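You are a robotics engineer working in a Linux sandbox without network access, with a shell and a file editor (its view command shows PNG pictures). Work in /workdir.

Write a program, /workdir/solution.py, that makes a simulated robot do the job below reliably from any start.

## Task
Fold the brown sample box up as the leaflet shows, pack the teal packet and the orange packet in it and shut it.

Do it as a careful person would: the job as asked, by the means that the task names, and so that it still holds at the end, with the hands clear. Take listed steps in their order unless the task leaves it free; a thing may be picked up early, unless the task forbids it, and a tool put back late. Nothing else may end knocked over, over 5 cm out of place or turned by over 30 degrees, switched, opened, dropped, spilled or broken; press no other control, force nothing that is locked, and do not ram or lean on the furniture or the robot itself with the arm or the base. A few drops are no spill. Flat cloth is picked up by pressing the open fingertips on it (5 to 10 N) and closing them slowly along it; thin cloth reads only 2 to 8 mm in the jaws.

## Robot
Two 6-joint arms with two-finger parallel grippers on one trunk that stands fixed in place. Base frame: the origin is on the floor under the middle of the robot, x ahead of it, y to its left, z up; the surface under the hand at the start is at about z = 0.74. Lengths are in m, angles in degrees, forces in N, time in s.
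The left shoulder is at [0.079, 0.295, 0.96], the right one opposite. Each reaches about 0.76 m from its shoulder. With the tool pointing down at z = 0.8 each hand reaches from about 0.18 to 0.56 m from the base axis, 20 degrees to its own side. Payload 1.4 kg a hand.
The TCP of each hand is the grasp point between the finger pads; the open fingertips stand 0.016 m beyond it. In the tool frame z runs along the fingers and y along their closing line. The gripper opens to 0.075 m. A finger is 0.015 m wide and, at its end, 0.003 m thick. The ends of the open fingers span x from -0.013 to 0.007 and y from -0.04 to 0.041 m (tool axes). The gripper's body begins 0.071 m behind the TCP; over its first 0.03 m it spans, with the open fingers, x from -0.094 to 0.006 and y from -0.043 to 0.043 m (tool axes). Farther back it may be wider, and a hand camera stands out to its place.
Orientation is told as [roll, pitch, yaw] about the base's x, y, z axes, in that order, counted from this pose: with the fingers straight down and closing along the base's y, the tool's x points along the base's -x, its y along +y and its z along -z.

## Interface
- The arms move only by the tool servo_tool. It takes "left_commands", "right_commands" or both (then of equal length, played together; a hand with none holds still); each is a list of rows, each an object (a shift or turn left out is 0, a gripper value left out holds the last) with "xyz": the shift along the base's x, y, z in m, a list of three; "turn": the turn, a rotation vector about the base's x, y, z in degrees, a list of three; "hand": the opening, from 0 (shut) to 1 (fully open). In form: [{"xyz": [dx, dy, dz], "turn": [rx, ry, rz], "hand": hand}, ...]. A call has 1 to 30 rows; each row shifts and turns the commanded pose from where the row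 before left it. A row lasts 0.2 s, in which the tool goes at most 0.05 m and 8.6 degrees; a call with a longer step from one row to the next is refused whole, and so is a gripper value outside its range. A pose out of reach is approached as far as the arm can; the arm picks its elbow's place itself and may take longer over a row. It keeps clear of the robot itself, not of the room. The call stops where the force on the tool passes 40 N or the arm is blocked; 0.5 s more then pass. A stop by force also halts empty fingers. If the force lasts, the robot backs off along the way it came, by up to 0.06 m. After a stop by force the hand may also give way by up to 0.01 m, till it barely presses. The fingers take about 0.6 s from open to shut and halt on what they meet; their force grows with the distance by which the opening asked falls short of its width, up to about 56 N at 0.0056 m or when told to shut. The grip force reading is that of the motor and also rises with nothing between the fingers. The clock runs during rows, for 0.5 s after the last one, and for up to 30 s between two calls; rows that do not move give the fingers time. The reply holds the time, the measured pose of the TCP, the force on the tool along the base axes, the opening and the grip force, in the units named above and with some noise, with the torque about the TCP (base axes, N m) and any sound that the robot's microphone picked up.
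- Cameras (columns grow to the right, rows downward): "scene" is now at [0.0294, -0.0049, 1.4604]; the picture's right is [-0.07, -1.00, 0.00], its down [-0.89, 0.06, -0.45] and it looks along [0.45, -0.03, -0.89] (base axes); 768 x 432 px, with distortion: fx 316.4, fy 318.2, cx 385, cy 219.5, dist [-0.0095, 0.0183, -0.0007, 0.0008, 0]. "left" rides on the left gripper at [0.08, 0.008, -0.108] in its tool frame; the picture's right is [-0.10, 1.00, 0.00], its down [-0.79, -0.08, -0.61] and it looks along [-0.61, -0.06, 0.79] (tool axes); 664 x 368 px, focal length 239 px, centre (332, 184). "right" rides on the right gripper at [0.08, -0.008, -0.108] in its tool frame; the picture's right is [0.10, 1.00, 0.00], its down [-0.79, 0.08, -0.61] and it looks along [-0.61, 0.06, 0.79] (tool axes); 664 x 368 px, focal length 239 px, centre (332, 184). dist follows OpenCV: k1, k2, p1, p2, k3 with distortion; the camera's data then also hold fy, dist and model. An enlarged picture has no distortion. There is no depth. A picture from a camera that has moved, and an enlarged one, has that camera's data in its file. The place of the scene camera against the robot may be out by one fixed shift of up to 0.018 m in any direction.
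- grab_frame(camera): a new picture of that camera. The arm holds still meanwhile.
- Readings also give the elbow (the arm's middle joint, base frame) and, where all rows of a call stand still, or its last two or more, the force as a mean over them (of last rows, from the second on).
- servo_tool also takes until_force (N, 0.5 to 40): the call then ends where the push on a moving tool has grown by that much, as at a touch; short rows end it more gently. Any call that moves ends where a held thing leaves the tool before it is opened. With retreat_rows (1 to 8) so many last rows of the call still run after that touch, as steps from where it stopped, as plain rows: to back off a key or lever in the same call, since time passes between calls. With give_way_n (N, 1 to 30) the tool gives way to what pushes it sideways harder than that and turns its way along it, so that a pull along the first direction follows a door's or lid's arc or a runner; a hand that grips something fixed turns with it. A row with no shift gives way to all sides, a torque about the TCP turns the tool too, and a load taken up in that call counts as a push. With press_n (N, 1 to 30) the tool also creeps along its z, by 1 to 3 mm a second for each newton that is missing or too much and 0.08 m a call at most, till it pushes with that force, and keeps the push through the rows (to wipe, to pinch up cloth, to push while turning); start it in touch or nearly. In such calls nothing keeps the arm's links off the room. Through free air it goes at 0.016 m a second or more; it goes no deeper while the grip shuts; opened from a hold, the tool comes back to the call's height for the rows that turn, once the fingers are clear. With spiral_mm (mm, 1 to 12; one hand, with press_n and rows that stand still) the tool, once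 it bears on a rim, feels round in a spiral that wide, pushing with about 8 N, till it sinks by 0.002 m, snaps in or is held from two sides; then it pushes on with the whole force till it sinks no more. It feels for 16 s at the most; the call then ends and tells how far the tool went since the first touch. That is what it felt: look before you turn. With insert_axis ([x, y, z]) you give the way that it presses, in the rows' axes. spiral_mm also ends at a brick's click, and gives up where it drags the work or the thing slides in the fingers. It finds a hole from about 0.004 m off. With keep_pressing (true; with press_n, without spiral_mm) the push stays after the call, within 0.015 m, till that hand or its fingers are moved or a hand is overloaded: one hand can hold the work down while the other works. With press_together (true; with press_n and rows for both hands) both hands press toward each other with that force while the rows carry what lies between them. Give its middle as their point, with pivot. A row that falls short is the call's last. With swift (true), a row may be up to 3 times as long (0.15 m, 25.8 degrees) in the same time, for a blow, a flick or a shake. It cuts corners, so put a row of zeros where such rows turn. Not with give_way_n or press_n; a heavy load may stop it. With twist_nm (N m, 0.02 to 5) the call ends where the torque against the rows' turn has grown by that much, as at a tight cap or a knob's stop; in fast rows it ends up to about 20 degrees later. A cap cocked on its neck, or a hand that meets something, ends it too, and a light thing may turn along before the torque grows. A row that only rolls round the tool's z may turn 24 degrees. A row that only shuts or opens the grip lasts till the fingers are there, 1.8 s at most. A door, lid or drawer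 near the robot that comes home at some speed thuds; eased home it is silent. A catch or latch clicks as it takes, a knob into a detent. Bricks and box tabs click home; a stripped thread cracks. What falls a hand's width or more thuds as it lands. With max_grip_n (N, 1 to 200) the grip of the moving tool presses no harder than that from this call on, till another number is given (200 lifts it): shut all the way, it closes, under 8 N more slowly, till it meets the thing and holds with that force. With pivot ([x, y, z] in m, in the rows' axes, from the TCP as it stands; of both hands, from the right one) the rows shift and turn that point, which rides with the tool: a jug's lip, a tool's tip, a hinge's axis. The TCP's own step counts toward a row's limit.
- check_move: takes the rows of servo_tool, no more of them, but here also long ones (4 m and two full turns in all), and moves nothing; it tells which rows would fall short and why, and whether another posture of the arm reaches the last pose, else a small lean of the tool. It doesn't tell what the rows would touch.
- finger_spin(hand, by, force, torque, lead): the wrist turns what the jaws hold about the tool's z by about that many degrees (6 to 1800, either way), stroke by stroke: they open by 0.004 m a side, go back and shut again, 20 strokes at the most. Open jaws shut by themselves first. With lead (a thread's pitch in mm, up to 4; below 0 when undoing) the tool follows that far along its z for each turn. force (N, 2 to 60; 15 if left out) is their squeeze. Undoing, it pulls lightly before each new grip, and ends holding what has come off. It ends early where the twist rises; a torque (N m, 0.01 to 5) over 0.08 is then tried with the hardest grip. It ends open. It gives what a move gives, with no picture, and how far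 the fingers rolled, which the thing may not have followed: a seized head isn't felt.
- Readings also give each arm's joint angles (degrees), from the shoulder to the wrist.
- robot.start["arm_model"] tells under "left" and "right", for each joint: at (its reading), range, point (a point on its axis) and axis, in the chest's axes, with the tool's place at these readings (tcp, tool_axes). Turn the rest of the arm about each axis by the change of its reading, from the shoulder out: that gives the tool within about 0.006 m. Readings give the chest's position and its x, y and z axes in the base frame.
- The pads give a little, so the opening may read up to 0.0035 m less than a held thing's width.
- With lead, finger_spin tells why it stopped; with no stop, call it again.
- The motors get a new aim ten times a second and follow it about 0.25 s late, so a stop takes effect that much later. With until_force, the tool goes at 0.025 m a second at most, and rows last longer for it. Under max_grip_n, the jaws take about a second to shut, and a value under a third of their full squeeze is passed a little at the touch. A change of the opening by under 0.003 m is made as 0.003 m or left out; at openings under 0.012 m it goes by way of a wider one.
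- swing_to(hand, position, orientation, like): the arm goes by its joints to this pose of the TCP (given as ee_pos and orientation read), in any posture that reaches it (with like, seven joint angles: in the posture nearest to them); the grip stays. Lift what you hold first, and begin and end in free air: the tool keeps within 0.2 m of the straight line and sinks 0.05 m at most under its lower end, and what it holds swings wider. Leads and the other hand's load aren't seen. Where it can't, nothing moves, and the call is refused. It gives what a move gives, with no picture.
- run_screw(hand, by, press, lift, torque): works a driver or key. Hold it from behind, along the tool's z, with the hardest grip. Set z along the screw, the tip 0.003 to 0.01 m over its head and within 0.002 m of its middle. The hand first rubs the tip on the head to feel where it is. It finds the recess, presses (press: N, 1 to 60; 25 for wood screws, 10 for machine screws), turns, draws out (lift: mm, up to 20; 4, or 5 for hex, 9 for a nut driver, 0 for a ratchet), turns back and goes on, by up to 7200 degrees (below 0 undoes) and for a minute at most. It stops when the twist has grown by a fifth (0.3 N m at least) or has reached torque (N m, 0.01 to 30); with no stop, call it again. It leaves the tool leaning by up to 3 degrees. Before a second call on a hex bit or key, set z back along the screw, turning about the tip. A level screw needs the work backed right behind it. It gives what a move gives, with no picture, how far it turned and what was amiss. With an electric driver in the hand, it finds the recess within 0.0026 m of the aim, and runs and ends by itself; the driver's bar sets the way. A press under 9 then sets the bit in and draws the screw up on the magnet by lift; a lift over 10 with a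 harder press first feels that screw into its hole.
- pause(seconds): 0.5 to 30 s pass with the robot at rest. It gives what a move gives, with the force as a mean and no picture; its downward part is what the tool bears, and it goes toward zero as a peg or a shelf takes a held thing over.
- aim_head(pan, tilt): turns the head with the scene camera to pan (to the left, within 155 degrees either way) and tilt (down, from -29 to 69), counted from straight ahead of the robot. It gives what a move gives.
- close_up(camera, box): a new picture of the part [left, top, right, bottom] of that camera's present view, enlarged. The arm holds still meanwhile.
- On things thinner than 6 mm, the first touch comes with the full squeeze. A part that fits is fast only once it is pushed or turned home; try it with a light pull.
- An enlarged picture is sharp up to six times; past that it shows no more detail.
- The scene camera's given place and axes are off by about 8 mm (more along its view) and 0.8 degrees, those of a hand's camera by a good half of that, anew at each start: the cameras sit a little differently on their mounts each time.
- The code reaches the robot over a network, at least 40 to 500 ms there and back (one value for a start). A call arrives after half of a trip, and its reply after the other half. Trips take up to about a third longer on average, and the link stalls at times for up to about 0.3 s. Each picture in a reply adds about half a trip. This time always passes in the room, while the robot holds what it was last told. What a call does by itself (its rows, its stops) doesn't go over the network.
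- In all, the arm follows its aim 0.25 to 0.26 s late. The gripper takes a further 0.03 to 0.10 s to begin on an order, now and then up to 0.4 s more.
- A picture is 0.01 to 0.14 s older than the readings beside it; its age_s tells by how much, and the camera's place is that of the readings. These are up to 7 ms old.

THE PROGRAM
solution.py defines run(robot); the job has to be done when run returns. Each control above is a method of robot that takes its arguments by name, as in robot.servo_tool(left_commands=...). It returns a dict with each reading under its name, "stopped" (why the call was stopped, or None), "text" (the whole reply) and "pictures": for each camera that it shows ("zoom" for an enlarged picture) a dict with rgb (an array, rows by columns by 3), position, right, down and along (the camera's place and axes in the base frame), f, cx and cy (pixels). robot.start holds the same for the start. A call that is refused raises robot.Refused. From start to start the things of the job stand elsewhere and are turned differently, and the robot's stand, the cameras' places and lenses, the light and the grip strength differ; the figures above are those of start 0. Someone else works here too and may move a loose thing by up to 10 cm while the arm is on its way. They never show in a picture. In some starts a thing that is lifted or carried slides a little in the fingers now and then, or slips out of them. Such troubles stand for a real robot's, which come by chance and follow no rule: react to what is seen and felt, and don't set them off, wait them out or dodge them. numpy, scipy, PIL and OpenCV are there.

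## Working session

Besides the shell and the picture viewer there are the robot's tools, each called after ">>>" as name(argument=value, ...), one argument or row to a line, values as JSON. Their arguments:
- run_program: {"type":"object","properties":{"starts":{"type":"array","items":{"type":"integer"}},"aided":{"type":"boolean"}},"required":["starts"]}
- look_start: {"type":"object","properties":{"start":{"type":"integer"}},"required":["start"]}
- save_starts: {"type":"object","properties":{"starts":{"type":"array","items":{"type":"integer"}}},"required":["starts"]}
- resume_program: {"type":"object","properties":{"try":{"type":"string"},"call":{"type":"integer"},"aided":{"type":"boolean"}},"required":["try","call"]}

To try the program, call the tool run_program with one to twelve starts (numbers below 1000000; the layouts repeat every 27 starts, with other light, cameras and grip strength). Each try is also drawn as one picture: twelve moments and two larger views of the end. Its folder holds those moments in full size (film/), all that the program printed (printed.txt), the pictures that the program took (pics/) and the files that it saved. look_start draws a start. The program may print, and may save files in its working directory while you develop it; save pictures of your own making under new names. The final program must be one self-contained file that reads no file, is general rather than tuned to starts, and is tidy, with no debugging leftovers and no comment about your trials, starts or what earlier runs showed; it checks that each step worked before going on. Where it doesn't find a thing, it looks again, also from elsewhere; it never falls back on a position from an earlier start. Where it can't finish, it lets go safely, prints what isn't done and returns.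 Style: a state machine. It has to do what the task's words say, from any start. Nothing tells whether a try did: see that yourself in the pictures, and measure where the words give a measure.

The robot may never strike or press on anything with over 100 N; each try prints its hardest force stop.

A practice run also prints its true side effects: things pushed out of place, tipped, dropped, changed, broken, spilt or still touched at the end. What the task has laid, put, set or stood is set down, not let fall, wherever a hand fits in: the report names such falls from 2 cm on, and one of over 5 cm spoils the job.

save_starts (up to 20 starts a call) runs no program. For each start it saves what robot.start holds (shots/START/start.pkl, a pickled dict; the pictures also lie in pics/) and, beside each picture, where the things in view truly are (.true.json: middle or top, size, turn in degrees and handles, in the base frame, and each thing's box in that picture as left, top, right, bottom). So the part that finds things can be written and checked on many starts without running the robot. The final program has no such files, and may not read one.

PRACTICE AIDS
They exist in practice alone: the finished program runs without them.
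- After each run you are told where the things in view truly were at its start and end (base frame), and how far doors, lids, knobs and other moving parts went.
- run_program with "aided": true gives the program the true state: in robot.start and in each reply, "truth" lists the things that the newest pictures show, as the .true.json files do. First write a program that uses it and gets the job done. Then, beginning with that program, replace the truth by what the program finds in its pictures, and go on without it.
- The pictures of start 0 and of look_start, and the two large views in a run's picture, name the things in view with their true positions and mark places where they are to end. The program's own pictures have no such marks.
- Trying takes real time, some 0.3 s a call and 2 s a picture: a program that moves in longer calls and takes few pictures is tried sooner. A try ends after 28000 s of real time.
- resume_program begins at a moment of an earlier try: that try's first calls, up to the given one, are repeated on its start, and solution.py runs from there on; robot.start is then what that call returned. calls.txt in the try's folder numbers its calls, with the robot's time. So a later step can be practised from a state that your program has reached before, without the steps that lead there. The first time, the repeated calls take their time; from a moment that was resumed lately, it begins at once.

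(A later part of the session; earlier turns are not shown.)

```bash
cd /workdir && sed -n 1,430p src/i_job.py
```

```text
# ---------------------------------------------------------------- the job

SAG = 12
DOUBLE_WALL = 9.5 * MM
SQUARE_SIDE, SQUARE_EAR, SQUARE_WING = 79, 82, 87
FLUSH = 4.5
TUCKING_GAPE = 29
FOLDING_DOWN = [(-50, 27, 0, 46), (-47, 22, 0, 32), (-49, 14, 0, 26)]
FLATTENING = [(47, 50), (45, 15), (21, 17), (3, 25), (-8, 24), (-16, 21), (-22, 16), (-25, 10)]
GRIP_DEPTH = 11
PACKET_GRIP = 8
PACKET_GRIPS = [turn(ACROSS, lean) @ axes(-UP, flip * ACROSS) for lean, flip in ((15, -1), (0, 1), (27, -1))]
SETTING_DOWN = [(22, 80), (22, 40), (32, 30), (28, 19.5 - GRIP_DEPTH)]
FRONT_ASTRAY = {"front": 4, "top": 4, "inner": 30}
LID_ASTRAY = {"back": 30, "lid": 30, "flap": 60}
MOST_TRIES = {"decide": 200, "recover": 30}


def setting_down(half, arm, R):
    """The stroke that puts a packet into one half of the box, with a finger sliding down close to the side wall."""
    return Stroke(arm, [(half * x, 5, z, 0, 54) for x, z in SETTING_DOWN], R)


class Job(Bench):
    """The state machine. Each state does one step, looks at the result and returns the next state."""

    def __init__(self, robot):
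        super().__init__(robot)
        self.tries = Counter()
        self.calibrated = False
        self.pressed = False
        self.order = list(COLOURS)
        self.laid = set()

    def survey(self):
        self.reset_aims()
        for pan, tilt in ((0, 58), (-20, 52), (20, 52)):
            self.rig.call("aim_head", pan=pan, tilt=tilt)
            self.overview = self.rig.view("scene")
            fit = self.spot(Carton.lying(0.4, 0.0, 0.0), {})
            if fit.match > 0.2:
                self.carton = fit.carton
                self.take_stock()
                return self.calibrate
        raise Trouble("the blank is not to be seen")

    def spot(self, carton, doubt):
        """The best fit of a carton folded like this one, anywhere in the overview."""
        guesses = brown_guesses(carton, self.overview)
        view = self.close_view(np.vstack([guess.corners() for guess in guesses]))
        return max((measured(guess, [view], doubt) for guess in guesses), key=lambda fit: fit.evidence)

    def take_stock(self):
        """Find the table's edges, the packets and the other things in the overview."""
        self.corner = table_corner(self.overview, self.carton)
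        view = self.close_view(TABLE_TOP)
        found = {colour: find_packet(view, colour) or find_packet(self.overview, colour) for colour in COLOURS}
        self.packets = {colour: pose for colour, pose in found.items() if pose}
        known = [self.carton.corners([name]) for name in NAMES] + [p(PACKET_CORNERS) for p in self.packets.values()]
        self.things = other_things(self.overview, self.corner, known)

    def calibrate(self):
        calibration = Calibration(self.rig, self.carton)
        before = self.close_view(self.carton.corners())
        calibration.sight(before, (8, 6, 4, 3, 2, 1.5))
        for arm in self.rig.arms:
            obstacles = self.obstacles(arm).plus(self.carton.dots() + 0.02 * UP)
            options = [joints for far in (0.25, 0.33) for y in (-40, 30, 90)
                       for joints in self.lookouts(arm, self.carton.at(0, y), obstacles, 0.025, 40, far)]
            chosen = options[:1]
            while len(chosen) < 9:
                wrists = [np.array(group)[:, 3:] * [1, 1, 0.6] for group in (options, chosen)]
                chosen.append(options[cdist(*wrists).min(1).argmax()])
            for joints in sorted(chosen, key=lambda q: q[5]):
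                self.travel(arm, joints, WIDE, obstacles)
                calibration.sight(self.rig.view(arm.name), (28, 20, 14, 10, 7, 5, 3, 2, 1.5))
                calibration.solve()
            self.park(arm)
        for view in list(calibration.sightings):
            calibration.sight(view, (8, 6, 4, 3, 2, 1.5))
        calibration.solve()
        self.carton = calibration.carton
        before.place(self.rig.camera_of(before))
        after = self.close_view(self.carton.corners())
        then, now = (measured(self.carton, [view], {}).carton for view in (before, after))
        if np.abs(then.corners() - now.corners()).max() > 5 * MM:
            raise Trouble("the blank was moved meanwhile")
        self.overview = self.rig.view("scene")
        self.take_stock()
        self.calibrated = True
        return self.decide

    def lacking(self):
        """The states whose work is still to be done, in the leaflet's order."""
        angles = self.carton.angles

        def least(names):
            return min(angles[name] for name in names)

        standing = not self.locked and angles["inner"] > 85
        tucked = self.carton.gape < 16 and angles["flap"] > 72
        work = [(self.lay_flat, self.carton.tilt > 10),
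                (self.first_side, angles[self.right_side()] < 30 and abs(abs(self.carton.yaw) - 90) < 50),
                (self.turn_round, angles["side+"] < 30),
                (self.second_side, angles["side-"] < 30),
                (self.square_side, least(SIDES) < SQUARE_SIDE and max(angles[name] for name in EARS) < 30),
                (self.turn_ear, angles["front"] < 30 and least(EARS) < SQUARE_EAR),
                (self.raise_front, angles["front"] < 30),
                (self.press_front, standing and self.tries["press_front"] < 2 * self.tries["lock_front"]),
                (self.lock_front, not self.locked),
                (self.raise_back, angles["back"] < 25),
                (self.raise_wing, least(WINGS) < 35),
                (self.square_wing, not tucked and least(WINGS) < SQUARE_WING),
                (self.bend_flap, angles["flap"] < 35),
                (self.bend_lid, angles["lid"] < 26),
                (self.reseat, set(self.packed) - self.laid),
                (self.pack, len(self.packed) < len(COLOURS)),
                (self.shut, not tucked),
                (self.press_home, not self.pressed or self.carton.gape > FLUSH)]
        return [state for state, lacks in work if lacks]

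    def decide(self):
        return [*self.lacking(), self.finish][0]

    def lay_flat(self):
        """Set the carton, which has tipped over a crease, back on its base."""
        walls = [self.wall_pinches(arm, name) for arm in self.rig.arms for name in SIDES]
        plan = [self.carton, self.carton.resting(False)]
        options = max(walls, key=lambda options: best_pinch(options, plan, self.surroundings(), self.carton)[1])
        self.lead(options[0].arm, self.grasp(options, plan)[-1], press=0)
        self.let_go(options[0].arm)
        self.look()
        return self.decide

    def right_side(self):
        return "side+" if self.carton.yaw < 0 else "side-"

    def first_side(self):
        """Slide the side that faces right over the table's edge, where it can be pinched, and raise it."""
        name = self.right_side()
        options = pinches(self.right, name, [23], [0, -20, 20, -35, 35], range(-60, 31, 10))

        def best(carton):
            raised = carton.moved(Pose([0, 0.03, 0])).bent({name: 100})
            plans = [[carton.bent({name: first}), carton.bent({name: 50}), raised] for first in (12, 22)]
            return easiest(plans, lambda plan, _: best_pinch(options, plan, self.surroundings(), carton, 0.9)[1], 0.9)

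        plan, score = best(self.carton)
        if score > 0.7:
            self.overbend(self.right, self.grasp(options, plan), 100, 0)
            return self.decide
        x, y, _ = self.carton.pose.p
        shifts = [np.array([np.clip(x, 0.39, 0.42) - x, self.corner[1] + inside * MM - y, 0])
                  for inside in range(85, 45, -5)]
        shift = feasible(easiest(shifts, lambda shift, _: best(self.carton.moved(Pose(shift)))[1], 0.9), "pinch a side")
        far = -20 if name == "side+" else 20
        self.drag([self.right], [(far, y, 1.5) for y in (30, 0, -30)], shift - [0, 6 * MM, 0])
        return self.decide

    def turn_round(self):
        """Turn a blank whose lid points at the robot, by the side that stands."""
        if self.carton.angles["side-"] < 70:
            return self.square_side
        if self.carton.yaw > 0:
            self.carry(Carton.lying(0.44, self.corner[1] + 0.14, 175))
        self.carry(Carton.lying(0.41, self.corner[1] + 0.07, -100))
        return self.decide

    def second_side(self):
        """Tip the blank by its right side, so that the left hand can pinch the other side."""
        if self.carton.angles["side+"] < 45:
            return self.square_side
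        holds = pinches(self.right, "side+", [23], [0], SQUARE_FIRST)
        grips = pinches(self.left, "side-", [23], [0, -20, 20], range(-30, 61, 10))

        def tipping(carton):
            return [carton, carton.pitched(262, 18).bent({"side+": carton.angles["side+"] - SAG})]

        def raising(tipped):
            flat = tipped.pitched(262, -tipped.tilt).laid()
            return [tipped.bent({"side-": 15}), flat.bent({"side-": 50}), flat.bent({"side-": 100})]

        def rate(carton):
            plan = tipping(carton)
            score = best_pinch(grips, raising(plan[-1]), self.surroundings(), plan[-1], 0.9)[1]
            score = min(score, (carton.at(0, 250)[1] - self.corner[1]) / 0.02)
            return min(score, best_pinch(holds, plan, self.surroundings(), carton, 0.9)[1]) if score > 0 else score

        self.arrange(rate, yaws=range(-120, -59, 10))
        self.lead(self.right, *self.grasp(holds, tipping(self.carton))[1:], press=0)
        self.stand_by(self.left)
        self.look(**{"side+": 4})
        plan = self.grasp(grips, raising(self.carton))
        self.let_go(self.right)
        self.park(self.right)
        self.overbend(self.left, plan, 100, 0)
        self.look(**{"side+": 6})
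        return self.decide

    def square_side(self):
        """Hold a side over the base for so long that it stays upright; the second one has less room for that."""
        def way(arm, name):
            return (pinches(arm, name, [28, 33], [0], sorted(range(-40, 41, 10), key=abs)),
                    lambda carton: [carton, carton.bent({name: peak})])

        peak = 148 if max(self.carton.angles[name] for name in SIDES) < 65 else 139
        ways = [way(arm, name) for arm in (self.right, self.left) for name in SIDES
                if 30 <= self.carton.angles[name] < SQUARE_SIDE]
        self.overbend(*self.prepare(ways), 152, 60)
        return self.decide

    def turn_ear(self):
        """Turn in an ear, bearing on the far end of its side (harder if it is half in) so that the blank stays put."""
        def bearing(name):
            return 5 if self.carton.angles[name] < 20 else 9

        def way(arm, name):
            down, end = (1 if name in ("front ear+", "back ear-") else -1), (1 if "back" in name else -1)

            def plan_for(carton):
                upright = carton.bent({PANELS[name].parent: 89})
                turned = upright.bent({name: 149})
                return [upright] + [state.pitched(58 * end, -bearing(name) * end) for state in (upright, turned)]

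            return pinches(arm, name, [45, 48], [3 * down], down * np.array([90, 75, 105, 60])), plan_for

        arm, plan = self.prepare([way(arm, name) for name in EARS if self.carton.angles[name] < SQUARE_EAR
                                  for arm in (self.right, self.left)])
        self.overbend(arm, plan, 153, 15, bearing(self.held[arm].name) * MM)
        return self.decide

    def roll(self, name, rest):
        """Fold a wall up by rolling the carton over that crease and back, so that the table does the bending."""
        y = PANELS[name].pivot[1] / MM

        def plan_for(carton):
            return [carton.pitched(y, np.sign(y) * a).bent({name: max(a, carton.angles[name])})
                    for a in 88 - np.abs(steps(-88, 88, 11))]

        arm, plan = self.prepare([(self.wall_pinches(arm, side), plan_for)
                                  for arm in (self.right, self.left) for side in SIDES])
        self.unsure = {name: 40}
        self.lead(arm, *plan[1:9], press=6 * MM)
        self.rig.wait(10)
        self.lead(arm, *plan[9:], press=2 * MM)
        self.carton = self.carton.bent({name: rest})
        self.let_go(arm)
        self.look(**{name: 12})
        return self.decide

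    def raise_front(self):
        return self.roll("front", 49)

    def folding_keys(self):
        """The way (y, z, tilt, opening) by which the inner wall is brought up, over the ears and down.

        While it is straight, the back of the inner finger pushes it.
        Once it is bent, the outer finger raises the front wall.
        """
        now = Carton(Pose(), self.carton.angles)
        up = now.bent({"front": 90, "top": now.angles["top"] + 15})
        start, way = now.bent({"front": now.angles["front"] - 20}), []
        if now.angles["top"] + now.angles["inner"] < 60:
            for state in through([start, up, up.bent({"top": 92, "inner": 18})], 15):
                face, edge = (state.on("inner", 0, -116.5 - out, -2)[1:] / MM for out in (31, 45))
                z = min(face[1], edge[1] - 17) if edge[0] < face[0] else face[1]
                way.append((min(face[0], edge[0] - 0.36 * (edge[1] - z)) - 25, z, 0, 46))
            way.insert(0, (min(way[0][0], now.on("inner", 0, -164.5)[1] / MM - 39), *way[0][1:]))
        else:
            for state, tilt in [(state, 35) for state in between(start, up)] + [(up, 22), (up, 10)]:
                way.append((*state.on("front", 0, -100, -2)[1:] / MM + 33 * toward(tilt)[:2], tilt, 66))
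        y, z, tilt, opening = way[0]
        return [(*[y, z] + 40 * toward(90 + tilt)[:2], tilt, opening), *way, *FOLDING_DOWN]

    def wall_press(self, arm, joints, carton):
        """The other hand's easiest way onto the top of the front wall, beside the arm that pinches it."""
        edgewise = itertools.product([-58], (0, -20, -35), (45, 30, 60), (0, 180, 35, 215, -35, 145))
        flatwise = [(-58 + 8 * np.sign(across), across, along, spin)
                    for across in (-50, -60, 50, 60) for along in (0, 20, 35) for spin in (90, 270)]
        presses = [Press(self.rig.other(arm), [(end * 55, y, 51 + z, 0, 0) for z in (HOVER, -3)],
                         turn(ACROSS, across) @ turn(ALONG, end * along) @ axes(-UP, toward(spin)))
                   for y, across, along, spin in [*edgewise, *flatwise] for end in (1, -1)]
        return best_helper(presses, arm, [joints], PINCHED, carton.pose, self.surroundings())

    def folding_team(self, carton):
        pushes = [push for x in (0, -22, 22)
                  for push in strokes(self.rig.arms, [(x, *key) for key in self.folding_keys()])]
        holds = pins(self.rig.arms, [(x, y, 1.5) for y in (95, 135, 175) for x in (0, -40, 40)
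                                     if (carton.at(x, y)[:2] - self.corner).min() > 0.012])
        spared = carton.dots([name for name in NAMES if "front" not in name and name not in ("top", "inner")])

        def pressing(push):
            return self.wall_press(push.arm, push.arm.joints_for(push.on(carton.pose)[-1][0]), carton)[1]

        return best_team(pushes, holds, carton.pose, self.surroundings(), (spared, carton.dots()), pressing)

    def lock_front(self):
        """Fold the inner wall down and pinch it to the front wall, while the other hand presses its tabs home."""
        push, hold = self.team_up(self.folding_team)
        arm = push.arm
        self.begin(hold, self.carton.pose)
        self.begin(push, self.carton.pose)
        self.confirm()
        self.pin(hold, self.carton.pose, BEAR_DOWN)
        keys = push.on(self.carton.pose)
        self.rig.follow(arm, [keys[0][0]])
        self.rig.settle(arm)
        self.unsure = FRONT_ASTRAY
        for opening, stage in itertools.groupby(keys, key=lambda key: key[1]):
            self.rig.grip(arm, opening, max_grip_n=15)
            self.rig.insist(arm, [pose for pose, _ in stage], np.eye(3) if opening > 0.04 else [UP], 0.045, 5 * MM)
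        self.held[arm] = Pinch(arm, "front", 0, 0, 0, 1)
        self.pinch_walls(arm, keys[-1][0])
        self.carton = self.carton.bent(FOLDED_FRONT)
        self.let_go(hold.arm)
        if not self.locked:
            self.press_tabs(arm)
        self.let_go(arm)
        self.look()
        return self.decide

    def pinch_walls(self, arm, pose):
        """Squeeze the inner wall against the front wall, easing upward if its tabs catch on the base."""
        for rise in (0, 7, 14):
            self.rig.follow(arm, [pose + rise * MM * UP])
            self.rig.squeeze(arm, DOUBLE_WALL, 30)
            if arm.width < 14 * MM:
                break
        self.rig.follow(arm, [pose + -LEAN_ON * UP])
        if not self.locked:
            self.rig.squeeze(arm, 0.0, 30)
        if not 7 * MM < arm.width < 14 * MM:
            raise Trouble("the inner wall did not fold down")

    def press_tabs(self, arm):
        """Press on the top of the front wall, which that arm pinches, and work its fingers till the tabs click."""
        press, score = self.wall_press(arm, arm.joints, self.carton)
        if score < -0.7:
            raise Trouble("the top of the front wall is out of reach")
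        self.begin(press, self.carton.pose)
        self.confirm()
        self.unsure = FRONT_ASTRAY
        self.pin(press, self.carton.pose)
        for force in (10, 15, 21, 28):
            if not self.locked:
                self.rig.bear_down(press.arm, force)
            for opening in (DOUBLE_WALL + 3.5 * MM, DOUBLE_WALL, 0.0):
                if not self.locked:
                    self.rig.squeeze(arm, opening, 30)
        self.rig.bear_down(press.arm, 0)
        if not self.locked:
            raise Trouble("the tabs did not click home")
        self.let_go(press.arm)

    def press_front(self):
        """Press on the inner crease of a front wall that stands with its tabs in the mouths of their slots."""
        y = (-56, -54, -58)[self.tries["press_front"] % 3 - 1]
        presses = [Press(arm, [(0, y, 51 + z, 0, 0) for z in (HOVER, -3)],
                         turn(ACROSS, -8) @ turn(ALONG, along) @ axes(-UP, flip * ACROSS))
                   for along in (0, 15, -15, 30, -30) for arm in self.rig.arms for flip in (1, -1)]
        self.arrange(lambda carton: best_stroke(presses, carton.pose, self.surroundings())[1])
        press = feasible(best_stroke(presses, self.carton.pose, self.surroundings()), "press on the front wall")
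        self.begin(press, self.carton.pose)
        self.confirm()
        self.unsure = FRONT_ASTRAY
        self.pin(press, self.carton.pose)
        for force in (12, 18, 24, 30):
            if not self.locked:
                self.rig.bear_down(press.arm, force)
                self.rig.wait(2)
        self.rig.bear_down(press.arm, 0)
        if not self.locked:
            raise Trouble("the tabs did not click home")
        self.let_go(press.arm)
        self.look()
        return self.decide

    def raise_back(self):
        return self.roll("back", 38)

    def bend_on_lid(self, names, peak, most, dwell, yaws):
        def way(arm, name):
            end = -1 if name == "wing-" else 1
            return (pinches(arm, name, [22], -end * np.array([20, 5]), end * np.array([15, 0, 30, -15, 45, -30])),
                    lambda carton: [carton.bent({name: max(12, carton.angles[name])}), carton.bent({name: peak})])

        ways = [way(arm, name) for name in names for arm in (self.right, self.left)]
        self.overbend(*self.prepare(ways, yaws=yaws), most, dwell, 3 * MM)
        return self.decide

    def raise_wing(self):
        return self.bend_on_lid([n for n in WINGS if self.carton.angles[n] < 35], 105, 115, 0, range(-150, -29, 15))

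    def wing_team(self, name, carton):
        """The strokes for folding a wing flat onto the lid and for pressing the lid onto the table meanwhile."""
        end, back = (1 if name == "wing+" else -1), carton.angles["back"]
        keys = [(end * (67.2 + out), 180, z, 0, 0) for out, z in FLATTENING]
        pushes = [Stroke(arm, keys, turn(ACROSS, along) @ turn(ALONG, end * lean) @ axes(-UP, toward(spin)))
                  for along in (0, 15, -15, 30, -30) for lean in (25, 15) for spin in (0, 180, 30, 210, -30, 150)
                  for arm in self.rig.arms]
        holds = [Stroke(arm, [(-end * x, 61.5 + out * toward(a)[0], HOVER + out * toward(a)[1], 0, 0)
                              for a in steps(back + 8, 0, 12)], R)
                 for R in downward((15, 28, 40)) if end * R[0, 2] > 0.1
                 for arm in self.rig.arms for x, out in ((30, 115), (30, 85))]
        tipped = carton.resting(True)
        frame = tipped.frames["back"]
        spared = tipped.dots([other for other in NAMES if other != name]), tipped.dots()
        team, score = best_team(pushes, holds, frame, self.surroundings(), spared)
        return team, min(score, (frame([0, 0.19, 0])[:2] - self.corner).min() / 0.03, max(CRAMPED, self.room([tipped])))

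    def square_wing(self):
        """Fold each wing flat onto the lid, so that it springs back to a little past square."""
        names = [name for name in WINGS if self.carton.angles[name] < SQUARE_WING]
        self.arrange(lambda carton: min(self.wing_team(name, carton)[1] for name in names), range(-165, -14, 15))
        for name in names:
            push, hold = feasible(self.wing_team(name, self.carton), f"fold the {name} flat")
            tipped = self.carton.resting(True)
            self.begin(hold, tipped.frames["back"])
            poses = [pose for pose, _ in hold.on(tipped.frames["back"])]
            self.rig.follow(hold.arm, poses, 0.2)
            self.press_down(hold.arm, BEAR_DOWN)
            self.carton = tipped
            self.begin(push, tipped.frames["back"])
            self.look()
            poses = [pose for pose, _ in push.on(self.carton.frames["back"])]
            self.rig.follow(push.arm, poses[:2])
            self.rig.settle(push.arm)
            self.unsure = {name: 30}
```

```bash
cd /workdir && sed -n 205,250p runs/099_start161/calls.txt; cat dev/harness.py; ls runs/099_start161 runs/099_start161/film
```

```text
205 440.2 s servo_tool
206 440.9 s servo_tool
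207 442.3 s servo_tool
208 443.2 s servo_tool
209 443.9 s servo_tool
210 444.7 s servo_tool
211 445.4 s servo_tool
212 446.6 s servo_tool
213 453.2 s servo_tool
214 457.2 s servo_tool
215 472.7 s pause
216 476.6 s servo_tool
217 477.9 s servo_tool
218 479.0 s servo_tool
219 480.2 s servo_tool
220 485.5 s servo_tool
221 485.5 s close_up
222 485.6 s grab_frame
223 485.7 s grab_frame
224 488.3 s servo_tool
225 491.5 s servo_tool
226 492.2 s swing_to
227 493.0 s swing_to
228 493.1 s grab_frame
229 493.4 s close_up
230 502.4 s servo_tool
231 510.1 s servo_tool
232 510.2 s close_up
233 510.3 s grab_frame
234 510.4 s grab_frame
235 518.9 s servo_tool
236 521.7 s servo_tool
237 522.5 s swing_to
238 523.2 s swing_to
239 523.3 s grab_frame
240 523.6 s close_up
241 533.1 s servo_tool
242 541.4 s servo_tool
243 541.5 s close_up
244 541.6 s grab_frame
245 541.7 s grab_frame
246 550.1 s servo_tool
247 552.5 s servo_tool
248 553.3 s swing_to
249 554.0 s swing_to
250 554.1 s grab_frame


# ======================= dev harness
import pickle, sys, types, base64, zlib, traceback, io, time
Arm.drift=np.zeros(6);Arm.mishaps=[]
_print=print;LOGF=[None]
def print(*a,loud=False,**k):
    if LOGF[0]: _print(*a,file=LOGF[0],flush=True)
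    if loud or not LOGF[0]: _print(*a,**k)
np.set_printoptions(precision=3, suppress=True, linewidth=220)
TN={'side+':'right side','side-':'left side','front ear+':'right front ear','front ear-':'left front ear','back ear+':'right back ear','back ear-':'left back ear','front':'front wall','top':'wall top','inner':'inner wall','back':'back wall','lid':'lid','flap':'lid flap','wing+':'right lid wing','wing-':'left lid wing'}
SHORT={n:''.join(w[0] for w in n.rstrip('+-').split())+(n[-1] if n[-1] in '+-' else '') for n in HINGES};SHORT['flap']='fl'
_m=types.ModuleType('sol');sys.modules['sol']=_m
for _k,_v in list(globals().items()):
    if isinstance(_v,type) and _v.__module__==Pose.__module__ and _k!='Pose': _v.__module__='sol';setattr(_m,_k,_v)
Pose.__module__='sol';_m.Pose=Pose
def _getstate(v): return {k:x for k,x in v.__dict__.items() if k not in('tint','card','layers')}
def _setstate(v,d):
    v.__dict__.update(d)
    pic={'rgb':v.rgb,'right':v.R[:,0],'down':v.R[:,1],'along':v.R[:,2],'position':v.position,'f':v.f[0],'fy':v.f[1],'cx':v.middle[0]+.5,'cy':v.middle[1]+.5}
    w=View(pic,v.grey);v.tint,v.card,v.layers=w.tint,w.card,w.layers
View.__getstate__=_getstate;View.__setstate__=_setstate
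class Spy:
    def __init__(s,robot,n=0,truth=None):
        s.robot,s.n,s.truth,s.start,s.Refused=robot,n,truth or {},robot.start,robot.Refused;s.fresh=set();s.last=robot.start;s.see(robot.start)
    def see(s,r):
        if 'truth' in r: s.fresh=set()
        for o in r.get('truth',[]): k=o['name'].replace('brown sample box ','');s.truth[k]=o;s.fresh.add(k)
    def __getattr__(s,name):
        def f(**a):
            r=getattr(s.robot,name)(**a);s.n+=1;s.see(r)
            if 'left_ee_pos' in r: s.last=r
            extra=[l for l in r['text'].split('\n') if any(w in l.lower() for w in('sound','click','thud','reach','short','stop','heard')) and 'stops so far' not in l]
            if r['stopped'] or extra: print('   !!',s.n,name,[e.replace('hand out of reach, approached as far as the arm can','OOR')[:150 if 'reach' in e else 70] for e in extra] or r['stopped'])
            return r
        return f
def true_carton(spy,guess):
    T=spy.truth
    if 'brown sample box' not in T: return guess
    ang={n:T[t]['now'] if t in T else guess.angles[n] for n,t in TN.items()}
    b=T['brown sample box'];A=[np.zeros(3)];B=[np.array(b['centre'])];a=[];bb=[]
    for n in('side+','side-','front','back'):
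        if TN[n] in spy.fresh:
            o=T[TN[n]];A.append(PANELS[n].pivot);B.append(np.array(o['pivot']));a.append(PANELS[n].axis*.08);bb.append(np.array(o['axis'])*.08)
    if len(A)<3: return Carton.lying(*b['centre'][:2],b['yaw'],ang)
    A,B=np.array(A),np.array(B)
    R=Rotation.align_vectors(np.vstack([B-B.mean(0),bb]),np.vstack([A-A.mean(0),a]))[0].as_matrix()
    p=B.mean(0)-R@A.mean(0)
    if b['tilt']<.7 and p[2]<.7425: return Carton.lying(*p[:2],heading(R[:,0]),ang)
    return Carton(Pose(p,R),ang)
def tell(c): return f"({c.pose.p[0]*1e3:.0f},{c.pose.p[1]*1e3:.0f}) yaw {c.yaw:.1f} "+(f'tilt {c.tilt:.0f} ' if c.tilt>.5 else '')+' '.join(f'{SHORT[n]}={a:.0f}' for n,a in c.angles.items() if abs(a)>1.5 and not(c.angles['inner']>93 and n[0] in 'sfti' and n!='flap' or c.angles['back']>25 and 'ear' in n))
JOB=[None]
def T(): return tell(true_carton(JOB[0].rig.robot,JOB[0].carton)) if JOB[0].rig.robot.truth and JOB[0].carton else ''
def say(*a): print(f' [{JOB[0].rig.robot.n}]',*a)
def after(cls,name,f):
    old=getattr(cls,name)
    def new(self,*a,**k):
        r=old(self,*a,**k);f(self,r,*a,**k);return r
    new.__name__=name;setattr(cls,name,new)
_pi=Pinch.__init__
def pi(s,arm,name,out,along,lean,flip): _pi(s,arm,name,out,along,lean,flip);s.choice=(out,int(along),int(lean),flip)
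Pinch.__init__=pi
_take=Bench.take
def take(s,r,*a,**k): say('pinch',r.arm.name,r.name,r.choice);return _take(s,r,*a,**k)
Bench.take=take
_carry=Bench.carry
def carry(s,goal,*a): say('carry to',goal.pose.p[:2],round(goal.yaw));_carry(s,goal,*a)
Bench.carry=carry
after(Rig,'wait',lambda s,r,t:t>1 and say('held',t,T()))
after(Rig,'squeeze',lambda s,r,arm,o,f:say('squeezed',o,arm.width,s.robot.last[arm.name+'_grip_force'],[round(true_carton(s.robot,JOB[0].carton).angles[n],1) for n in('front','top','inner')]))
after(Rig,'insist',lambda s,r,arm,p,*a,**k:say('insist',((arm.pose.p-p[-1].p)@JOB[0].carton.pose.R/MM).round(),'lead',round(np.linalg.norm(arm.goal.p-p[-1].p)/MM),T()))
def _cal_done(c):
    v=c.state*c.DOUBT
    print('  cal',len(c.sightings),'L',v[:6].round(1),(v[6:9]*1e3).round(1),'R',v[12:18].round(1),(v[18:21]*1e3).round(1),'head',(v[24:27]*1e3).round(1),'miss',np.linalg.norm(c.misfit(c.state)[33:].reshape(-1,6),axis=1).round(1))
CAL=[None]
after(Job,'calibrate',lambda s,r:(_cal_done(CAL[0]),say('blank',tell(s.carton),'| T',T()),pickle.dump((CAL[0].sightings,CAL[0].state,true_carton(s.rig.robot,s.carton)),open('cal.pkl','wb'))))
def hands(job):
    for a in job.rig.arms:
        print('    ',a.name[0],'err',((a.pose.p-a.goal.p)*1e3).round(1),np.degrees(twist_of(a.pose.R@a.goal.R.T)).round(1),'w',a.width,'F',job.rig.robot.last[a.name+'_contact_force'])
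def diff(c,t,names=()):
    d=(c.pose.p-t.pose.p)*1e3
    return f'{d[0]:.1f} {d[1]:.1f} {wrap(c.yaw-t.yaw):.1f}'+(f' TILT {c.tilt:.0f}/{t.tilt:.0f}' if abs(c.tilt-t.tilt)>2 else '')+''.join(f' {SHORT[n]}={c.angles[n]:.0f}/{t.angles[n]:.0f}' for n in HINGES if n in names or abs(c.angles[n]-t.angles[n])>3.5)
_measure=Job.measure
def measure(job,views,doubt):
    spy=job.rig.robot;t=true_carton(spy,job.carton);e=job.carton
    pickle.dump((views,e,(doubt,),{'locked':job.locked,'held':[bool(h) for h in job.held.values()]},t,set(spy.fresh)),open(f'obs_{spy.n:04d}.pkl','wb'))
    fit=_measure(job,views,doubt);d=fit.carton.pose.apart(e.pose)
    tips=' '.join(v.arm.name[0]+str(((v.arm.chain(v.joints+v.arm.errors+q)[3].p-v.arm.chain(v.joints+v.arm.errors)[3].p)*1e3).round().astype(int)).replace(' ',',') for v,q in zip(views[1:],fit.drifts[1:]) if np.abs(q).max()>.05)
    if spy.truth: print(f' [{spy.n}] look m={fit.match:.2f}/{fit.count:.0f} moved {d[0]*1e3:.0f},{d[1]:.0f} err',diff(fit.carton,t,[n for n in doubt if doubt[n]>3]),tips)
    else: print(f' [{spy.n}] look m={fit.match:.2f}/{fit.count:.0f} moved {d[0]*1e3:.0f},{d[1]:.0f}',tell(fit.carton),tips)
    return fit
Job.measure=measure
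_cal=Calibration.__init__
def cal_init(s,rig,carton):
    _cal(s,rig,carton);CAL[0]=s
Calibration.__init__=cal_init
TRUE0=[None]
def save(job,label):
    spy=job.rig.robot;job.rig.robot=None;ov=job.overview
    if ov is not None:
        job.overview=types.SimpleNamespace(**{k:getattr(ov,k) for k in('camera','position','R','f','middle','size')})
    pickle.dump((job,label,spy.n,spy.truth),open(f'ck_{spy.n:04d}_{label}.pkl','wb'));job.rig.robot=spy;job.overview=ov
    print(f"=== {spy.n} t={spy.last['time_s']:.0f} real={time.time()-T0:.0f} {label}",T())
def load(robot):
    job,label,n,truth=pickle.loads(zlib.decompress(base64.b64decode(min(RESUME,key=lambda r:abs(r[0]-robot.start['time_s']))[1])));job.rig.robot=Spy(robot,n,truth)
    ov=View.__new__(View);ov.__dict__.update(job.overview.__dict__);job.overview=ov
    fresh=Job(robot)
    if 'laid' not in job.__dict__: job.laid=set(job.packed)
    for a in job.rig.arms: a.mishaps=list(a.mishaps)
    for k,v in fresh.__dict__.items(): job.__dict__.setdefault(k,v)
    for k,v in fresh.rig.__dict__.items(): job.rig.__dict__.setdefault(k,v)
    return job,label
T0=time.time()
def run(robot):
    LOGF[0]=open('log.txt','w')
    if RESUME and robot.start['time_s']>0: job,label=load(robot);state=getattr(job,GOTO or label)
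    else: job=Job(Spy(robot));state=job.survey
    JOB[0]=job;trail=[];troubles=0
    try:
        while state:
            name=state.__name__
            def spied():
                try: return state()
                except (Trouble,ValueError) as e:
                    print(f'TROUBLE [{job.rig.robot.n}] {name}:',str(e)[:150],[f.name for f in traceback.extract_tb(sys.exc_info()[2])][2:],loud=True);hands(job);raise
            spied.__name__=name
            state=job.step(spied)
            if name!='decide': trail.append(name)
            if state!=job.decide: save(job,state.__name__ if state else 'end')
            troubles+=state==job.recover
            if state and state.__name__==STOP or troubles>MAXT: break
    except Exception:
        e=sys.exc_info();print('CRASH',repr(e[1])[:200],[f'{f.name}:{f.lineno}' for f in traceback.extract_tb(e[2])][1:],loud=True);hands(job)
    t=job.rig.robot.truth
    if t and job.carton and all(c+' packet' in t for c in COLOURS): print('TRUE',[t[TN[n]]['now'] for n in('front','top','inner','back','lid','flap')],[(job.carton.pose.inverse()(t[c+' packet']['centre'])/MM).round().tolist() for c in COLOURS],loud=True)
    print('END',job.rig.robot.n,f'real={time.time()-T0:.0f}',' '.join(f'{k}x{n}' if n>1 else k for k,n in[(k,len(list(g))) for k,g in itertools.groupby(trail)]),'|',job.carton and (tell(job.carton),'gape',round(job.carton.gape,1)),loud=True)
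_settle=Rig.settle
def settle(rig,arm,within=1.0*MM):
    HIST.clear();_settle(rig,arm,within);d,a=arm.pose.apart(arm.goal)
    if d>within+2.5*MM or len(HIST)>5:
        print(f'   ?? settle {arm.name} left {d*1e3:.1f}mm {a:.1f}deg',(arm.joints-arm.wanted).round(1),'elbow',arm.wanted[2].round())
        for h in HIST: print('      hist',*h)
HIST=[]
_ll=Arm.learn_lag
def learn_lag(arm,free):
    HIST.append((round(arm.pose.apart(arm.goal)[0]*1e3,1),'err',(arm.joints-arm.wanted).round(1)[1:4],'lag',(arm.solve(arm.aim,True)-arm.joints).round(1)[1:4],'way',arm.way.round(1)[1:4]));_ll(arm,free)
Arm.learn_lag=learn_lag
Rig.settle=settle

def local(job,c): 
    t=job.rig.robot.truth
    if not t: return ''
    o=t[c+' packet'];k=true_carton(job.rig.robot,job.carton)
    return f"{c} at {(k.pose.inverse()(o['centre'])/MM).round()} yaw {wrap(2*(o['yaw']-k.yaw))/2:.0f} tilt {o['tilt']}"
after(Job,'lift',lambda s,r,c,arm,g:say('lifted',arm.name,arm.width,s.rig.robot.last[arm.name+'_grip_force']))
after(Job,'set_down',lambda s,r,c,put:say('set down',local(s,c),'seen',s.packed.get(c),'grip',[i for i,R in enumerate(PACKET_GRIPS) if R is put.R]))
runs/099_start161:
calls.txt
film
film.png
pics
printed.txt
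solution.py

runs/099_start161/film:
00_0s.png
01_48s.png
02_117s.png
03_209s.png
04_360s.png
05_552s.png
06_762s.png
07_884s.png
08_1002s.png
09_1123s.png
10_1266s.png
11_1393s.png
```

```bash
cd /workdir && sed -n 430,834p src/i_job.py
```

```text
            self.unsure = {name: 30}
            self.rig.insist(push.arm, [*poses[2:], poses[-1] + -5 * MM * UP], most=0.05, within=3.5 * MM)
            self.rig.wait(min(8 * self.tries["square_wing"], 60))
            self.rig.follow(push.arm, poses[::-1], 0.3)
            self.carton = self.carton.bent({name: 93})
            self.let_go(push.arm, hold.arm)
            self.look(**{name: 8})
        return self.decide

    def bend_flap(self):
        return self.bend_on_lid(["flap"], 100, 104, 0, range(-195, 1, 15))

    def bend_lid(self):
        """Lay the back wall on the table and raise the lid from it by a wing, so that its crease gives."""
        def plan_for(carton):
            back = carton.angles["back"]
            tipped = [carton.bent({"lid": angle}).pitched(61.5, back) for angle in (back, 68, back)]
            return [carton, *tipped, carton.bent({"lid": 38, **dict.fromkeys(WINGS, 100)})]

        alongs, leans = np.array([0, 15, -15]), np.array([45, 30, 60, 15, 0, 75])
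        ways = [(pinches(arm, name, [19], end * alongs, end * leans), plan_for)
                for arm in self.rig.arms for name, end in zip(WINGS, (1, -1))]
        arm, plan = self.prepare(ways, yaws=range(-195, 1, 15))
        self.unsure = {"lid": 30}
        self.lead(arm, *plan[1:3])
        self.rig.wait(15)
        self.lead(arm, plan[3], press=5 * MM)
        self.lead(arm, plan[4], press=MM)
        self.let_go(arm)
        self.carton = self.carton.bent({name: plan[0].angles[name] for name in WINGS})
        self.look(lid=10)
        return self.decide

    def locate(self, colour):
        """Find a packet anew, in the box or on the table."""
        for view in self.search(self.packets.get(colour, self.carton.pose).p):
            boxed, lying = boxed_at(view, colour, self.carton), find_packet(view, colour)
            if boxed is not None:
                self.packets.pop(colour, None)
                self.packed[colour] = boxed
                return
            if lying:
                self.packets[colour] = lying
                return
        raise Trouble(f"the {colour} packet is not to be seen")

    def way_onto(self, colour, packet, arm, R, carton):
        """The way down onto a packet with the tool's axes at R to it, the easier of its two frames and the rating."""
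        stroke = Stroke(arm, [(0, 0, 60, 0, 70), (0, 0, 9 - GRIP_DEPTH, 0, 70)], R)
        frames = [packet @ Pose(R=turn(UP, half)) for half in (0, 180)]
        around = self.surroundings(but=colour).plus(carton.dots())
        return stroke, *easiest(frames, lambda frame, floor: stroke.rate(frame, around, floor))

    def grips_on(self, colour, packet):
        """Each arm and tool axes by which the packet can be taken across its width."""
        return [(arm, R) for R in PACKET_GRIPS for arm in self.rig.arms
                if self.way_onto(colour, packet, arm, R, self.carton)[2] > 0.4]

    def way_in(self, carton, options, also=lambda stroke: 2.0):
        """The easiest of these strokes into the box, which may brush its side walls, and its rating."""
        walls = Obstacles(self.corner, self.things).plus(carton.dots(set(HINGES) - set(SIDES)))

        def rate(stroke, floor):
            score = stroke.rate(carton.pose, walls, floor)
            return min(score, also(stroke)) if score > floor else score

        return easiest(options, rate, 0.9)

    def draw_near(self):
        """Slide a packet that is hard to take toward the nearest place where it is easy, or make room for that."""
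        colour = min(self.packets, key=self.order.index)
        packet, around = self.packets[colour], self.surroundings(but=colour).plus(self.carton.dots())
        rest = cKDTree(around.points)

        def rate(shift, _):
            swept = np.vstack([packet(PACKET_CORNERS) + part * shift for part in (0.25, 0.5, 0.75, 1)])
            free = min(rest.query(swept)[0].min(), (swept[:, :2] - self.corner).min()) > 0.012
            return len(self.grips_on(colour, packet + 0.75 * shift)) if free else -1

        shifts = [far * toward(way) for far in steps(0.04, 0.24, 0.041) for way in range(0, 360, 20)]
        shift, count = easiest(shifts, rate, 3)
        if count < 1:
            self.order.reverse()
            self.arrange(lambda carton: cdist(carton.corners(), [packet.p - 0.1 * ACROSS]).min() / 0.1 - 0.8)
        else:
            self.slide(self.rig.arms, packet, [(0, 0, 9)], capped(shift, 0.1), around, press=LEAN_ON)
        return self.decide

    def pack(self):
        """Take the next packet to a free half of the box, which is first put where that is easy."""
        for colour in [colour for colour in COLOURS if colour not in self.packed]:
            self.locate(colour)
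        if not self.packets or set(self.packed) - self.laid:
            return self.decide
        colour, *later = sorted(self.packets, key=self.order.index)
        grips = {colour: self.grips_on(colour, packet) for colour, packet in self.packets.items()}
        if not grips[colour]:
            return self.draw_near
        half = self.free_half(colour)

        def best(carton, colour, half):
            return self.way_in(carton, [setting_down(half, *grip) for grip in grips[colour]],
                               lambda put: self.way_onto(colour, self.packets[colour], put.arm, put.R, carton)[2])

        def rate(carton):
            score = best(carton, colour, half)[1]
            for other in later:
                score = min(score, max(0.5, best(carton, other, -half)[1])) if score > 0.5 and grips[other] else score
            return min(score, max(0.5, self.closing_team(carton)[1])) if score > 0.5 else score

        if not self.arrange(rate, yaws=range(-210, 31, 15)):
            return self.draw_near
        put = best(self.carton, colour, half)[0]
        self.pick_up(colour, *self.way_onto(colour, self.packets[colour], put.arm, put.R, self.carton)[:2])
        self.make_way(put.arm, put.sweep(self.carton.pose))
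        self.bring(put.arm, put.on(self.carton.pose)[0][0])
        self.confirm()
        self.set_down(colour, put)
        return self.decide

    def free_half(self, colour):
        """The half of the box (1 or -1 along its x) that the other packet leaves to this one."""
        taken = [place[0] for other, place in self.packed.items() if other != colour]
        return -1 if sum(taken) > 0 else 1

    def pick_up(self, colour, stroke, frame):
        """Centre the hand over a packet on the table by its own camera, and lift it."""
        arm = stroke.arm
        self.begin(stroke, frame)
        for tolerance in (25 * MM, 6 * MM):
            seen = find_packet(self.rig.view(arm.name), colour)
            if not seen or np.linalg.norm(seen.p - frame.p) > tolerance:
                raise Trouble(f"the {colour} packet is not where it was")
            frame = min((seen @ Pose(R=turn(UP, half)) for half in (0, 180)), key=lambda pose: pose.apart(frame)[1])
            self.rig.follow(arm, [stroke.on(frame)[0][0]])
            self.rig.settle(arm)
        self.lift(colour, arm, stroke.on(frame)[1][0])

    def lift(self, colour, arm, grip):
        """Go down round a packet till the fingertips touch what it lies on, rise a little, take it and raise it."""
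        self.rig.follow(arm, [grip + -13 * MM * UP], 0.2)
        self.rig.follow(arm, [grip + (arm.pose.p[2] - grip.p[2] + 5 * MM) * UP], 0.2)
        self.rig.settle(arm, 2 * MM)
        self.held[arm] = True
        if not self.rig.hold(arm, PACKET_GRIP, PACKET[0], 5 * MM):
            raise Trouble(f"the fingers did not close on the {colour} packet")
        del self.held[arm]
        self.packets.pop(colour, None)
        self.packed.pop(colour, None)
        self.laid.discard(colour)
        self.load = arm, arm.pose
        self.withdraw(arm, 0.055 * UP)

    def bring(self, arm, pose):
        """Travel with a packet in the fingers."""
        obstacles = self.obstacles(arm)
        padded = obstacles.plus(*(obstacles.points + 0.025 * toward(way) for way in range(0, 360, 90)))
        self.travel(arm, pose, None, padded)
        if abs(arm.width - PACKET[0]) > 5 * MM:
            raise Trouble("the packet has left the fingers")

    def set_down(self, colour, put):
        """Lower a packet onto the base of the box, let go and see where it lies."""
        arm, (above, inside, beside, down) = put.arm, (pose for pose, _ in put.on(self.carton.pose))
        for pose in (above, inside):
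            self.rig.follow(arm, [pose], 0.3)
            self.rig.settle(arm, 1.5 * MM)
        self.rig.follow(arm, [beside, down + -4 * MM * UP], GENTLY)
        if arm.pose.p[2] - down.p[2] > PACKET[2] or abs(arm.width - PACKET[0]) > 5 * MM:
            raise Trouble(f"the {colour} packet was not brought down to the base")
        self.rig.grip(arm, arm.width + 7 * MM)
        self.load = None
        self.laid.add(colour)
        self.rig.follow(arm, [beside, inside, above], 0.3)
        self.look()
        self.locate(colour)

    def reseat(self):
        """Take up a packet that has dropped into the box, if the fingers fit round it, and set it down properly."""
        colour = min(set(self.packed) - self.laid)
        self.laid.add(colour)
        x, y, _ = self.packed[colour] / MM
        keys = [(np.clip(x, -25, 25), np.clip(y, 3, 12), z, 0, 60) for z in (80, 19.5 - GRIP_DEPTH)]
        take, score = self.way_in(self.carton, [Stroke(arm, keys, R) for R in PACKET_GRIPS for arm in self.rig.arms])
        if abs(x) < 32 and score > FEASIBLE:
            self.begin(take, self.carton.pose)
            self.confirm()
            (above, _), (grip, _) = take.on(self.carton.pose)
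            self.rig.follow(take.arm, [above])
            self.rig.settle(take.arm)
            half = self.free_half(colour) if len(self.packed) > 1 else math.copysign(1, x)
            self.lift(colour, take.arm, grip)
            self.set_down(colour, setting_down(half, take.arm, take.R))
        return self.decide

    def closing_keys(self, carton):
        """The keys of the hand that cups the lid and back wall, and of the one that stops the box and tucks the flap.

        The second hand's inner finger guides the flap like a shoehorn while its outer finger stops the front wall.
        """
        now = Carton(Pose(), carton.angles)
        back, lid, flap = (carton.angles[name] for name in ("back", "lid", "flap"))

        def cup(back, lid, out, tilt, off=(0, 0)):
            touch = now.bent({"back": back, "lid": lid}).on("lid", 0, 109.6 + out, -3)[1:] / MM
            return 0, *(touch + off + 35 * toward(tilt)[:2]), tilt, 70

        def horn(y, z, tilt):
            return 0, *([y, z] - 9.5 * toward(tilt)[:2]), tilt, 19

        def paddle(angle, off, tilt):
            return horn(*now.bent({"back": 87, "lid": 65, "flap": angle}).on("flap", 0, 262.3, -2)[1:] / MM + off, tilt)

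        stop, hold = (0, -67, 36, 48, 0), cup(89, 63, 58, -34)
        return [(cup(back, lid, 42, -55, (40, 20)), (0, -90, 46, 48, 0)),
                (cup(back, lid, 42, -55, (12, 0)), stop),
                (cup(52, lid + 7, 40, -52), stop),
                (cup(70, lid + 16, 40, -48), stop),
                (cup(90, 56, 42, -45), stop),
                (hold, stop),
                (hold, (0, -100, 46, 48, 0)),
                (hold, paddle(flap, (-22, -6), 0)),
                (hold, paddle(flap, (-8, -9), 0)),
                (hold, paddle(70, (-3, -8), 5)),
                (hold, paddle(90, (-3, -5), 15)),
                (hold, horn(-52, 57, 24)),
                (hold, horn(-46, 52, 24)),
                (cup(89, 68, 62, -30), horn(-47, 51, 32)),
                (cup(89, 79, 62, -26), horn(-48, 50, 42)),
                (cup(89, 82, 62, -25), horn(-70, 79, 42)),
                (cup(89, 91, 62, -22), horn(-90, 80, 42)),
                (cup(89, 86, 60, -22, (15, 45)), horn(-95, 85, 42))]

    def closing_team(self, carton):
        cups, tucks = (strokes(self.rig.arms, keys) for keys in zip(*self.closing_keys(carton)))
        return best_team(cups, tucks, carton.pose, self.surroundings())

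    def shut(self):
        """Bring the lid down with its wings inside, then tuck the flap in behind the front wall."""
        cup, tuck = team = self.team_up(self.closing_team, yaws=range(-210, 31, 15))

        def go(stage, movers=team):
            self.rig.together({stroke.arm: stroke.on(self.carton.pose)[stage] for stroke in movers})
            self.rig.settle(movers[0].arm, 3 * MM)

        for stroke in team:
            self.begin(stroke, self.carton.pose)
        self.confirm()
        go(0)
        self.rig.settle(tuck.arm)
        self.unsure = LID_ASTRAY
        for stage in range(1, 6):
            go(stage)
        self.rig.wait(60)
        go(6, [tuck])
        self.carton = self.carton.bent({"back": 88, "lid": 60})
        for look in range(6):
            go(7, [tuck])
            self.watch_lid()
            excess = self.carton.gape - TUCKING_GAPE
            if excess > 4:
                self.rig.follow(cup.arm, [cup.arm.goal + -min(0.65 * excess, 6) * MM * UP], GENTLY)
            elif look:
                break
        if excess > 7:
            raise Trouble("the lid has not come down far enough")
        self.tuck_in(cup, tuck)
        go(17)
        self.held.clear()
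        self.pressed = False
        self.carton = self.carton.bent(SHUT)
        self.look(back=3, lid=10)
        if self.carton.gape > 16:
            self.unsure = LID_ASTRAY
            raise Trouble("the lid has sprung open")
        return self.decide

    def watch_lid(self, **doubt):
        self.look(back=5, lid=10, **doubt)
        self.unsure = {**LID_ASTRAY, **dict.fromkeys(WINGS, 8)}

    def tuck_in(self, cup, tuck):
        """Push the flap over the front wall and slide it down the finger, which leaves once the flap is seen inside."""
        def key(stroke, stage):
            return stroke.on(self.carton.pose)[stage][0]

        def check(lid, flap):
            self.carton = self.carton.bent({"lid": lid, "flap": flap})
            self.watch_lid(flap=20)
            if self.carton.gape > TUCKING_GAPE + 8:
                raise Trouble("the flap has caught on the finger")
            if self.carton.angles["flap"] - self.carton.gape < 30:
                raise Trouble("the flap does not hang down")

        lengthwise = [self.carton.pose.R @ ALONG, UP]
        self.rig.follow(tuck.arm, [key(tuck, stage) for stage in (8, 9, 10)], 0.25)
        push, press = self.rig.insist(tuck.arm, [key(tuck, 11), key(tuck, 12)], lengthwise, 0.04), np.zeros(3)
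        check(self.carton.angles["lid"], 90)
        for stage, lid in ((13, 66), (14, 76), (14, 78), (14, 78)):
            press = self.rig.insist(cup.arm, [key(cup, stage)], [UP], 0.045, lead=press)
            push = self.rig.insist(tuck.arm, [key(tuck, stage)], lengthwise, 0.04, lead=push)
            check(lid, 105)
            if self.carton.gape < 16:
                break
        if self.carton.gape > 19:
            raise Trouble("the flap does not slide in")
        self.rig.drive({cup.arm: cup.arm.path_through([key(cup, 15) + press / 2], 0.04),
                        tuck.arm: tuck.arm.path_through([key(tuck, 15), key(tuck, 16)], 0.04)}, 0.25)
        self.rig.insist(cup.arm, [key(cup, 16)], [UP], 0.045, 1.5 * MM, press / 2)

    def press_home(self):
        """Press on the seam between lid and front wall, which stops the fingertips where the lid is flush."""
        keys = [(0, -51, 85, 0, 40), (0, -51, 62, 0, 40)]
        ways = [Stroke(arm, keys, turn(ACROSS, lean) @ axes(-UP, toward(spin)))
                for lean in (0, 10, -10) for arm in self.rig.arms for spin in (22, -22, 158, 202)]
        stroke = feasible(best_stroke(ways, self.carton.pose, self.surroundings()), "press the lid home")
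        self.begin(stroke, self.carton.pose)
        self.confirm()
        self.rig.follow(stroke.arm, [stroke.on(self.carton.pose)[0][0]])
        self.rig.settle(stroke.arm)
        self.rig.follow(stroke.arm, [stroke.arm.goal + -(36 * MM + LEAN_ON) * UP], GENTLY)
        self.let_go(stroke.arm)
        self.pressed = True
        self.carton = self.carton.bent({"lid": 180 - self.carton.angles["back"]})
        self.look(lid=5)
        return self.decide

    def finish(self):
        """With the hands clear, see that the box stays shut."""
        for arm in self.rig.arms:
            self.stand_by(arm)
        self.rig.wait(3)
        self.look(back=3, lid=6)
        for arm in self.rig.arms:
            self.park(arm)
        return self.decide if self.lacking() else None

    def free_hands(self):
        """Set down what is held, let go and take the hands away."""
        if self.load and abs(self.load[0].width - PACKET[0]) < 5 * MM:
            arm, place = self.load
            self.withdraw(arm, max(0.0, place.p[2] + 0.07 - arm.pose.p[2]) * UP)
            with suppress(Trouble):
                self.bring(arm, place + 0.04 * UP)
            self.withdraw(arm, (place.p[2] - 3 * MM - arm.pose.p[2]) * UP)
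            self.held[arm] = True
        self.load = None
        for arm, pinch in self.held.items():
            if isinstance(pinch, Pinch) and arm.width > MM and self.carton.tilt > 2:
                with suppress(Trouble):
                    self.lead(arm, self.carton.resting(False), press=0)
        for arm in sorted(self.held, key=lambda arm: bool(self.held[arm])):
            self.let_go(arm, opening=WIDE if arm.width > 6 * MM else AJAR)
            self.rig.grip(arm, max(arm.opening, AJAR))
            self.withdraw(arm, 0.05 * UP)
        for arm in sorted(self.rig.arms, key=lambda arm: -arm.pose.p[2]):
            self.park(arm)

    def recover(self):
        """After trouble: free the hands and see afresh how the carton lies."""
        if not self.calibrated:
            return self.survey
        self.free_hands()
        self.reset_aims()
        loose = [name for name in (LID_PARTS if self.locked else HINGES) if self.carton.angles[name] > 20]
        doubt = {**dict.fromkeys(loose, 2), **self.unsure}
        self.overview = self.rig.view("scene")
        self.carton = max((self.spot(guess, doubt) for guess in self.postures()), key=lambda fit: fit.evidence).carton
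        for arm in self.rig.arms:
            self.stand_by(arm)
        self.look(**doubt)
        if self.locked or self.carton.angles["inner"] > 85:
            self.carton = self.carton.bent(FOLDED_FRONT)
        return self.decide

    def give_up(self):
        with suppress(Trouble):
            self.free_hands()
        undone = [state.__name__.replace("_", " ") for state in self.lacking()] if self.calibrated else ["anything"]
        print("Not done:", ", ".join(undone or ["the last check"]))

    def step(self, state):
        """Run one state, unless it has been tried too often, and return the next."""
        name = state.__name__
        self.tries[name] += 1
        if self.tries[name] > MOST_TRIES.get(name, 12):
            return self.give_up()
        try:
            following = state()
        except (Trouble, ValueError) as trouble:
            print(f"{name}: {trouble}")
            for arm in self.rig.arms:
                arm.mishaps.append(arm.joints)
            return self.recover
        if name not in MOST_TRIES:
            for arm in self.rig.arms:
                arm.mishaps.clear()
        return following


def run(robot):
    job = Job(robot)
    state = job.survey
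    while state:
        state = job.step(state)
```

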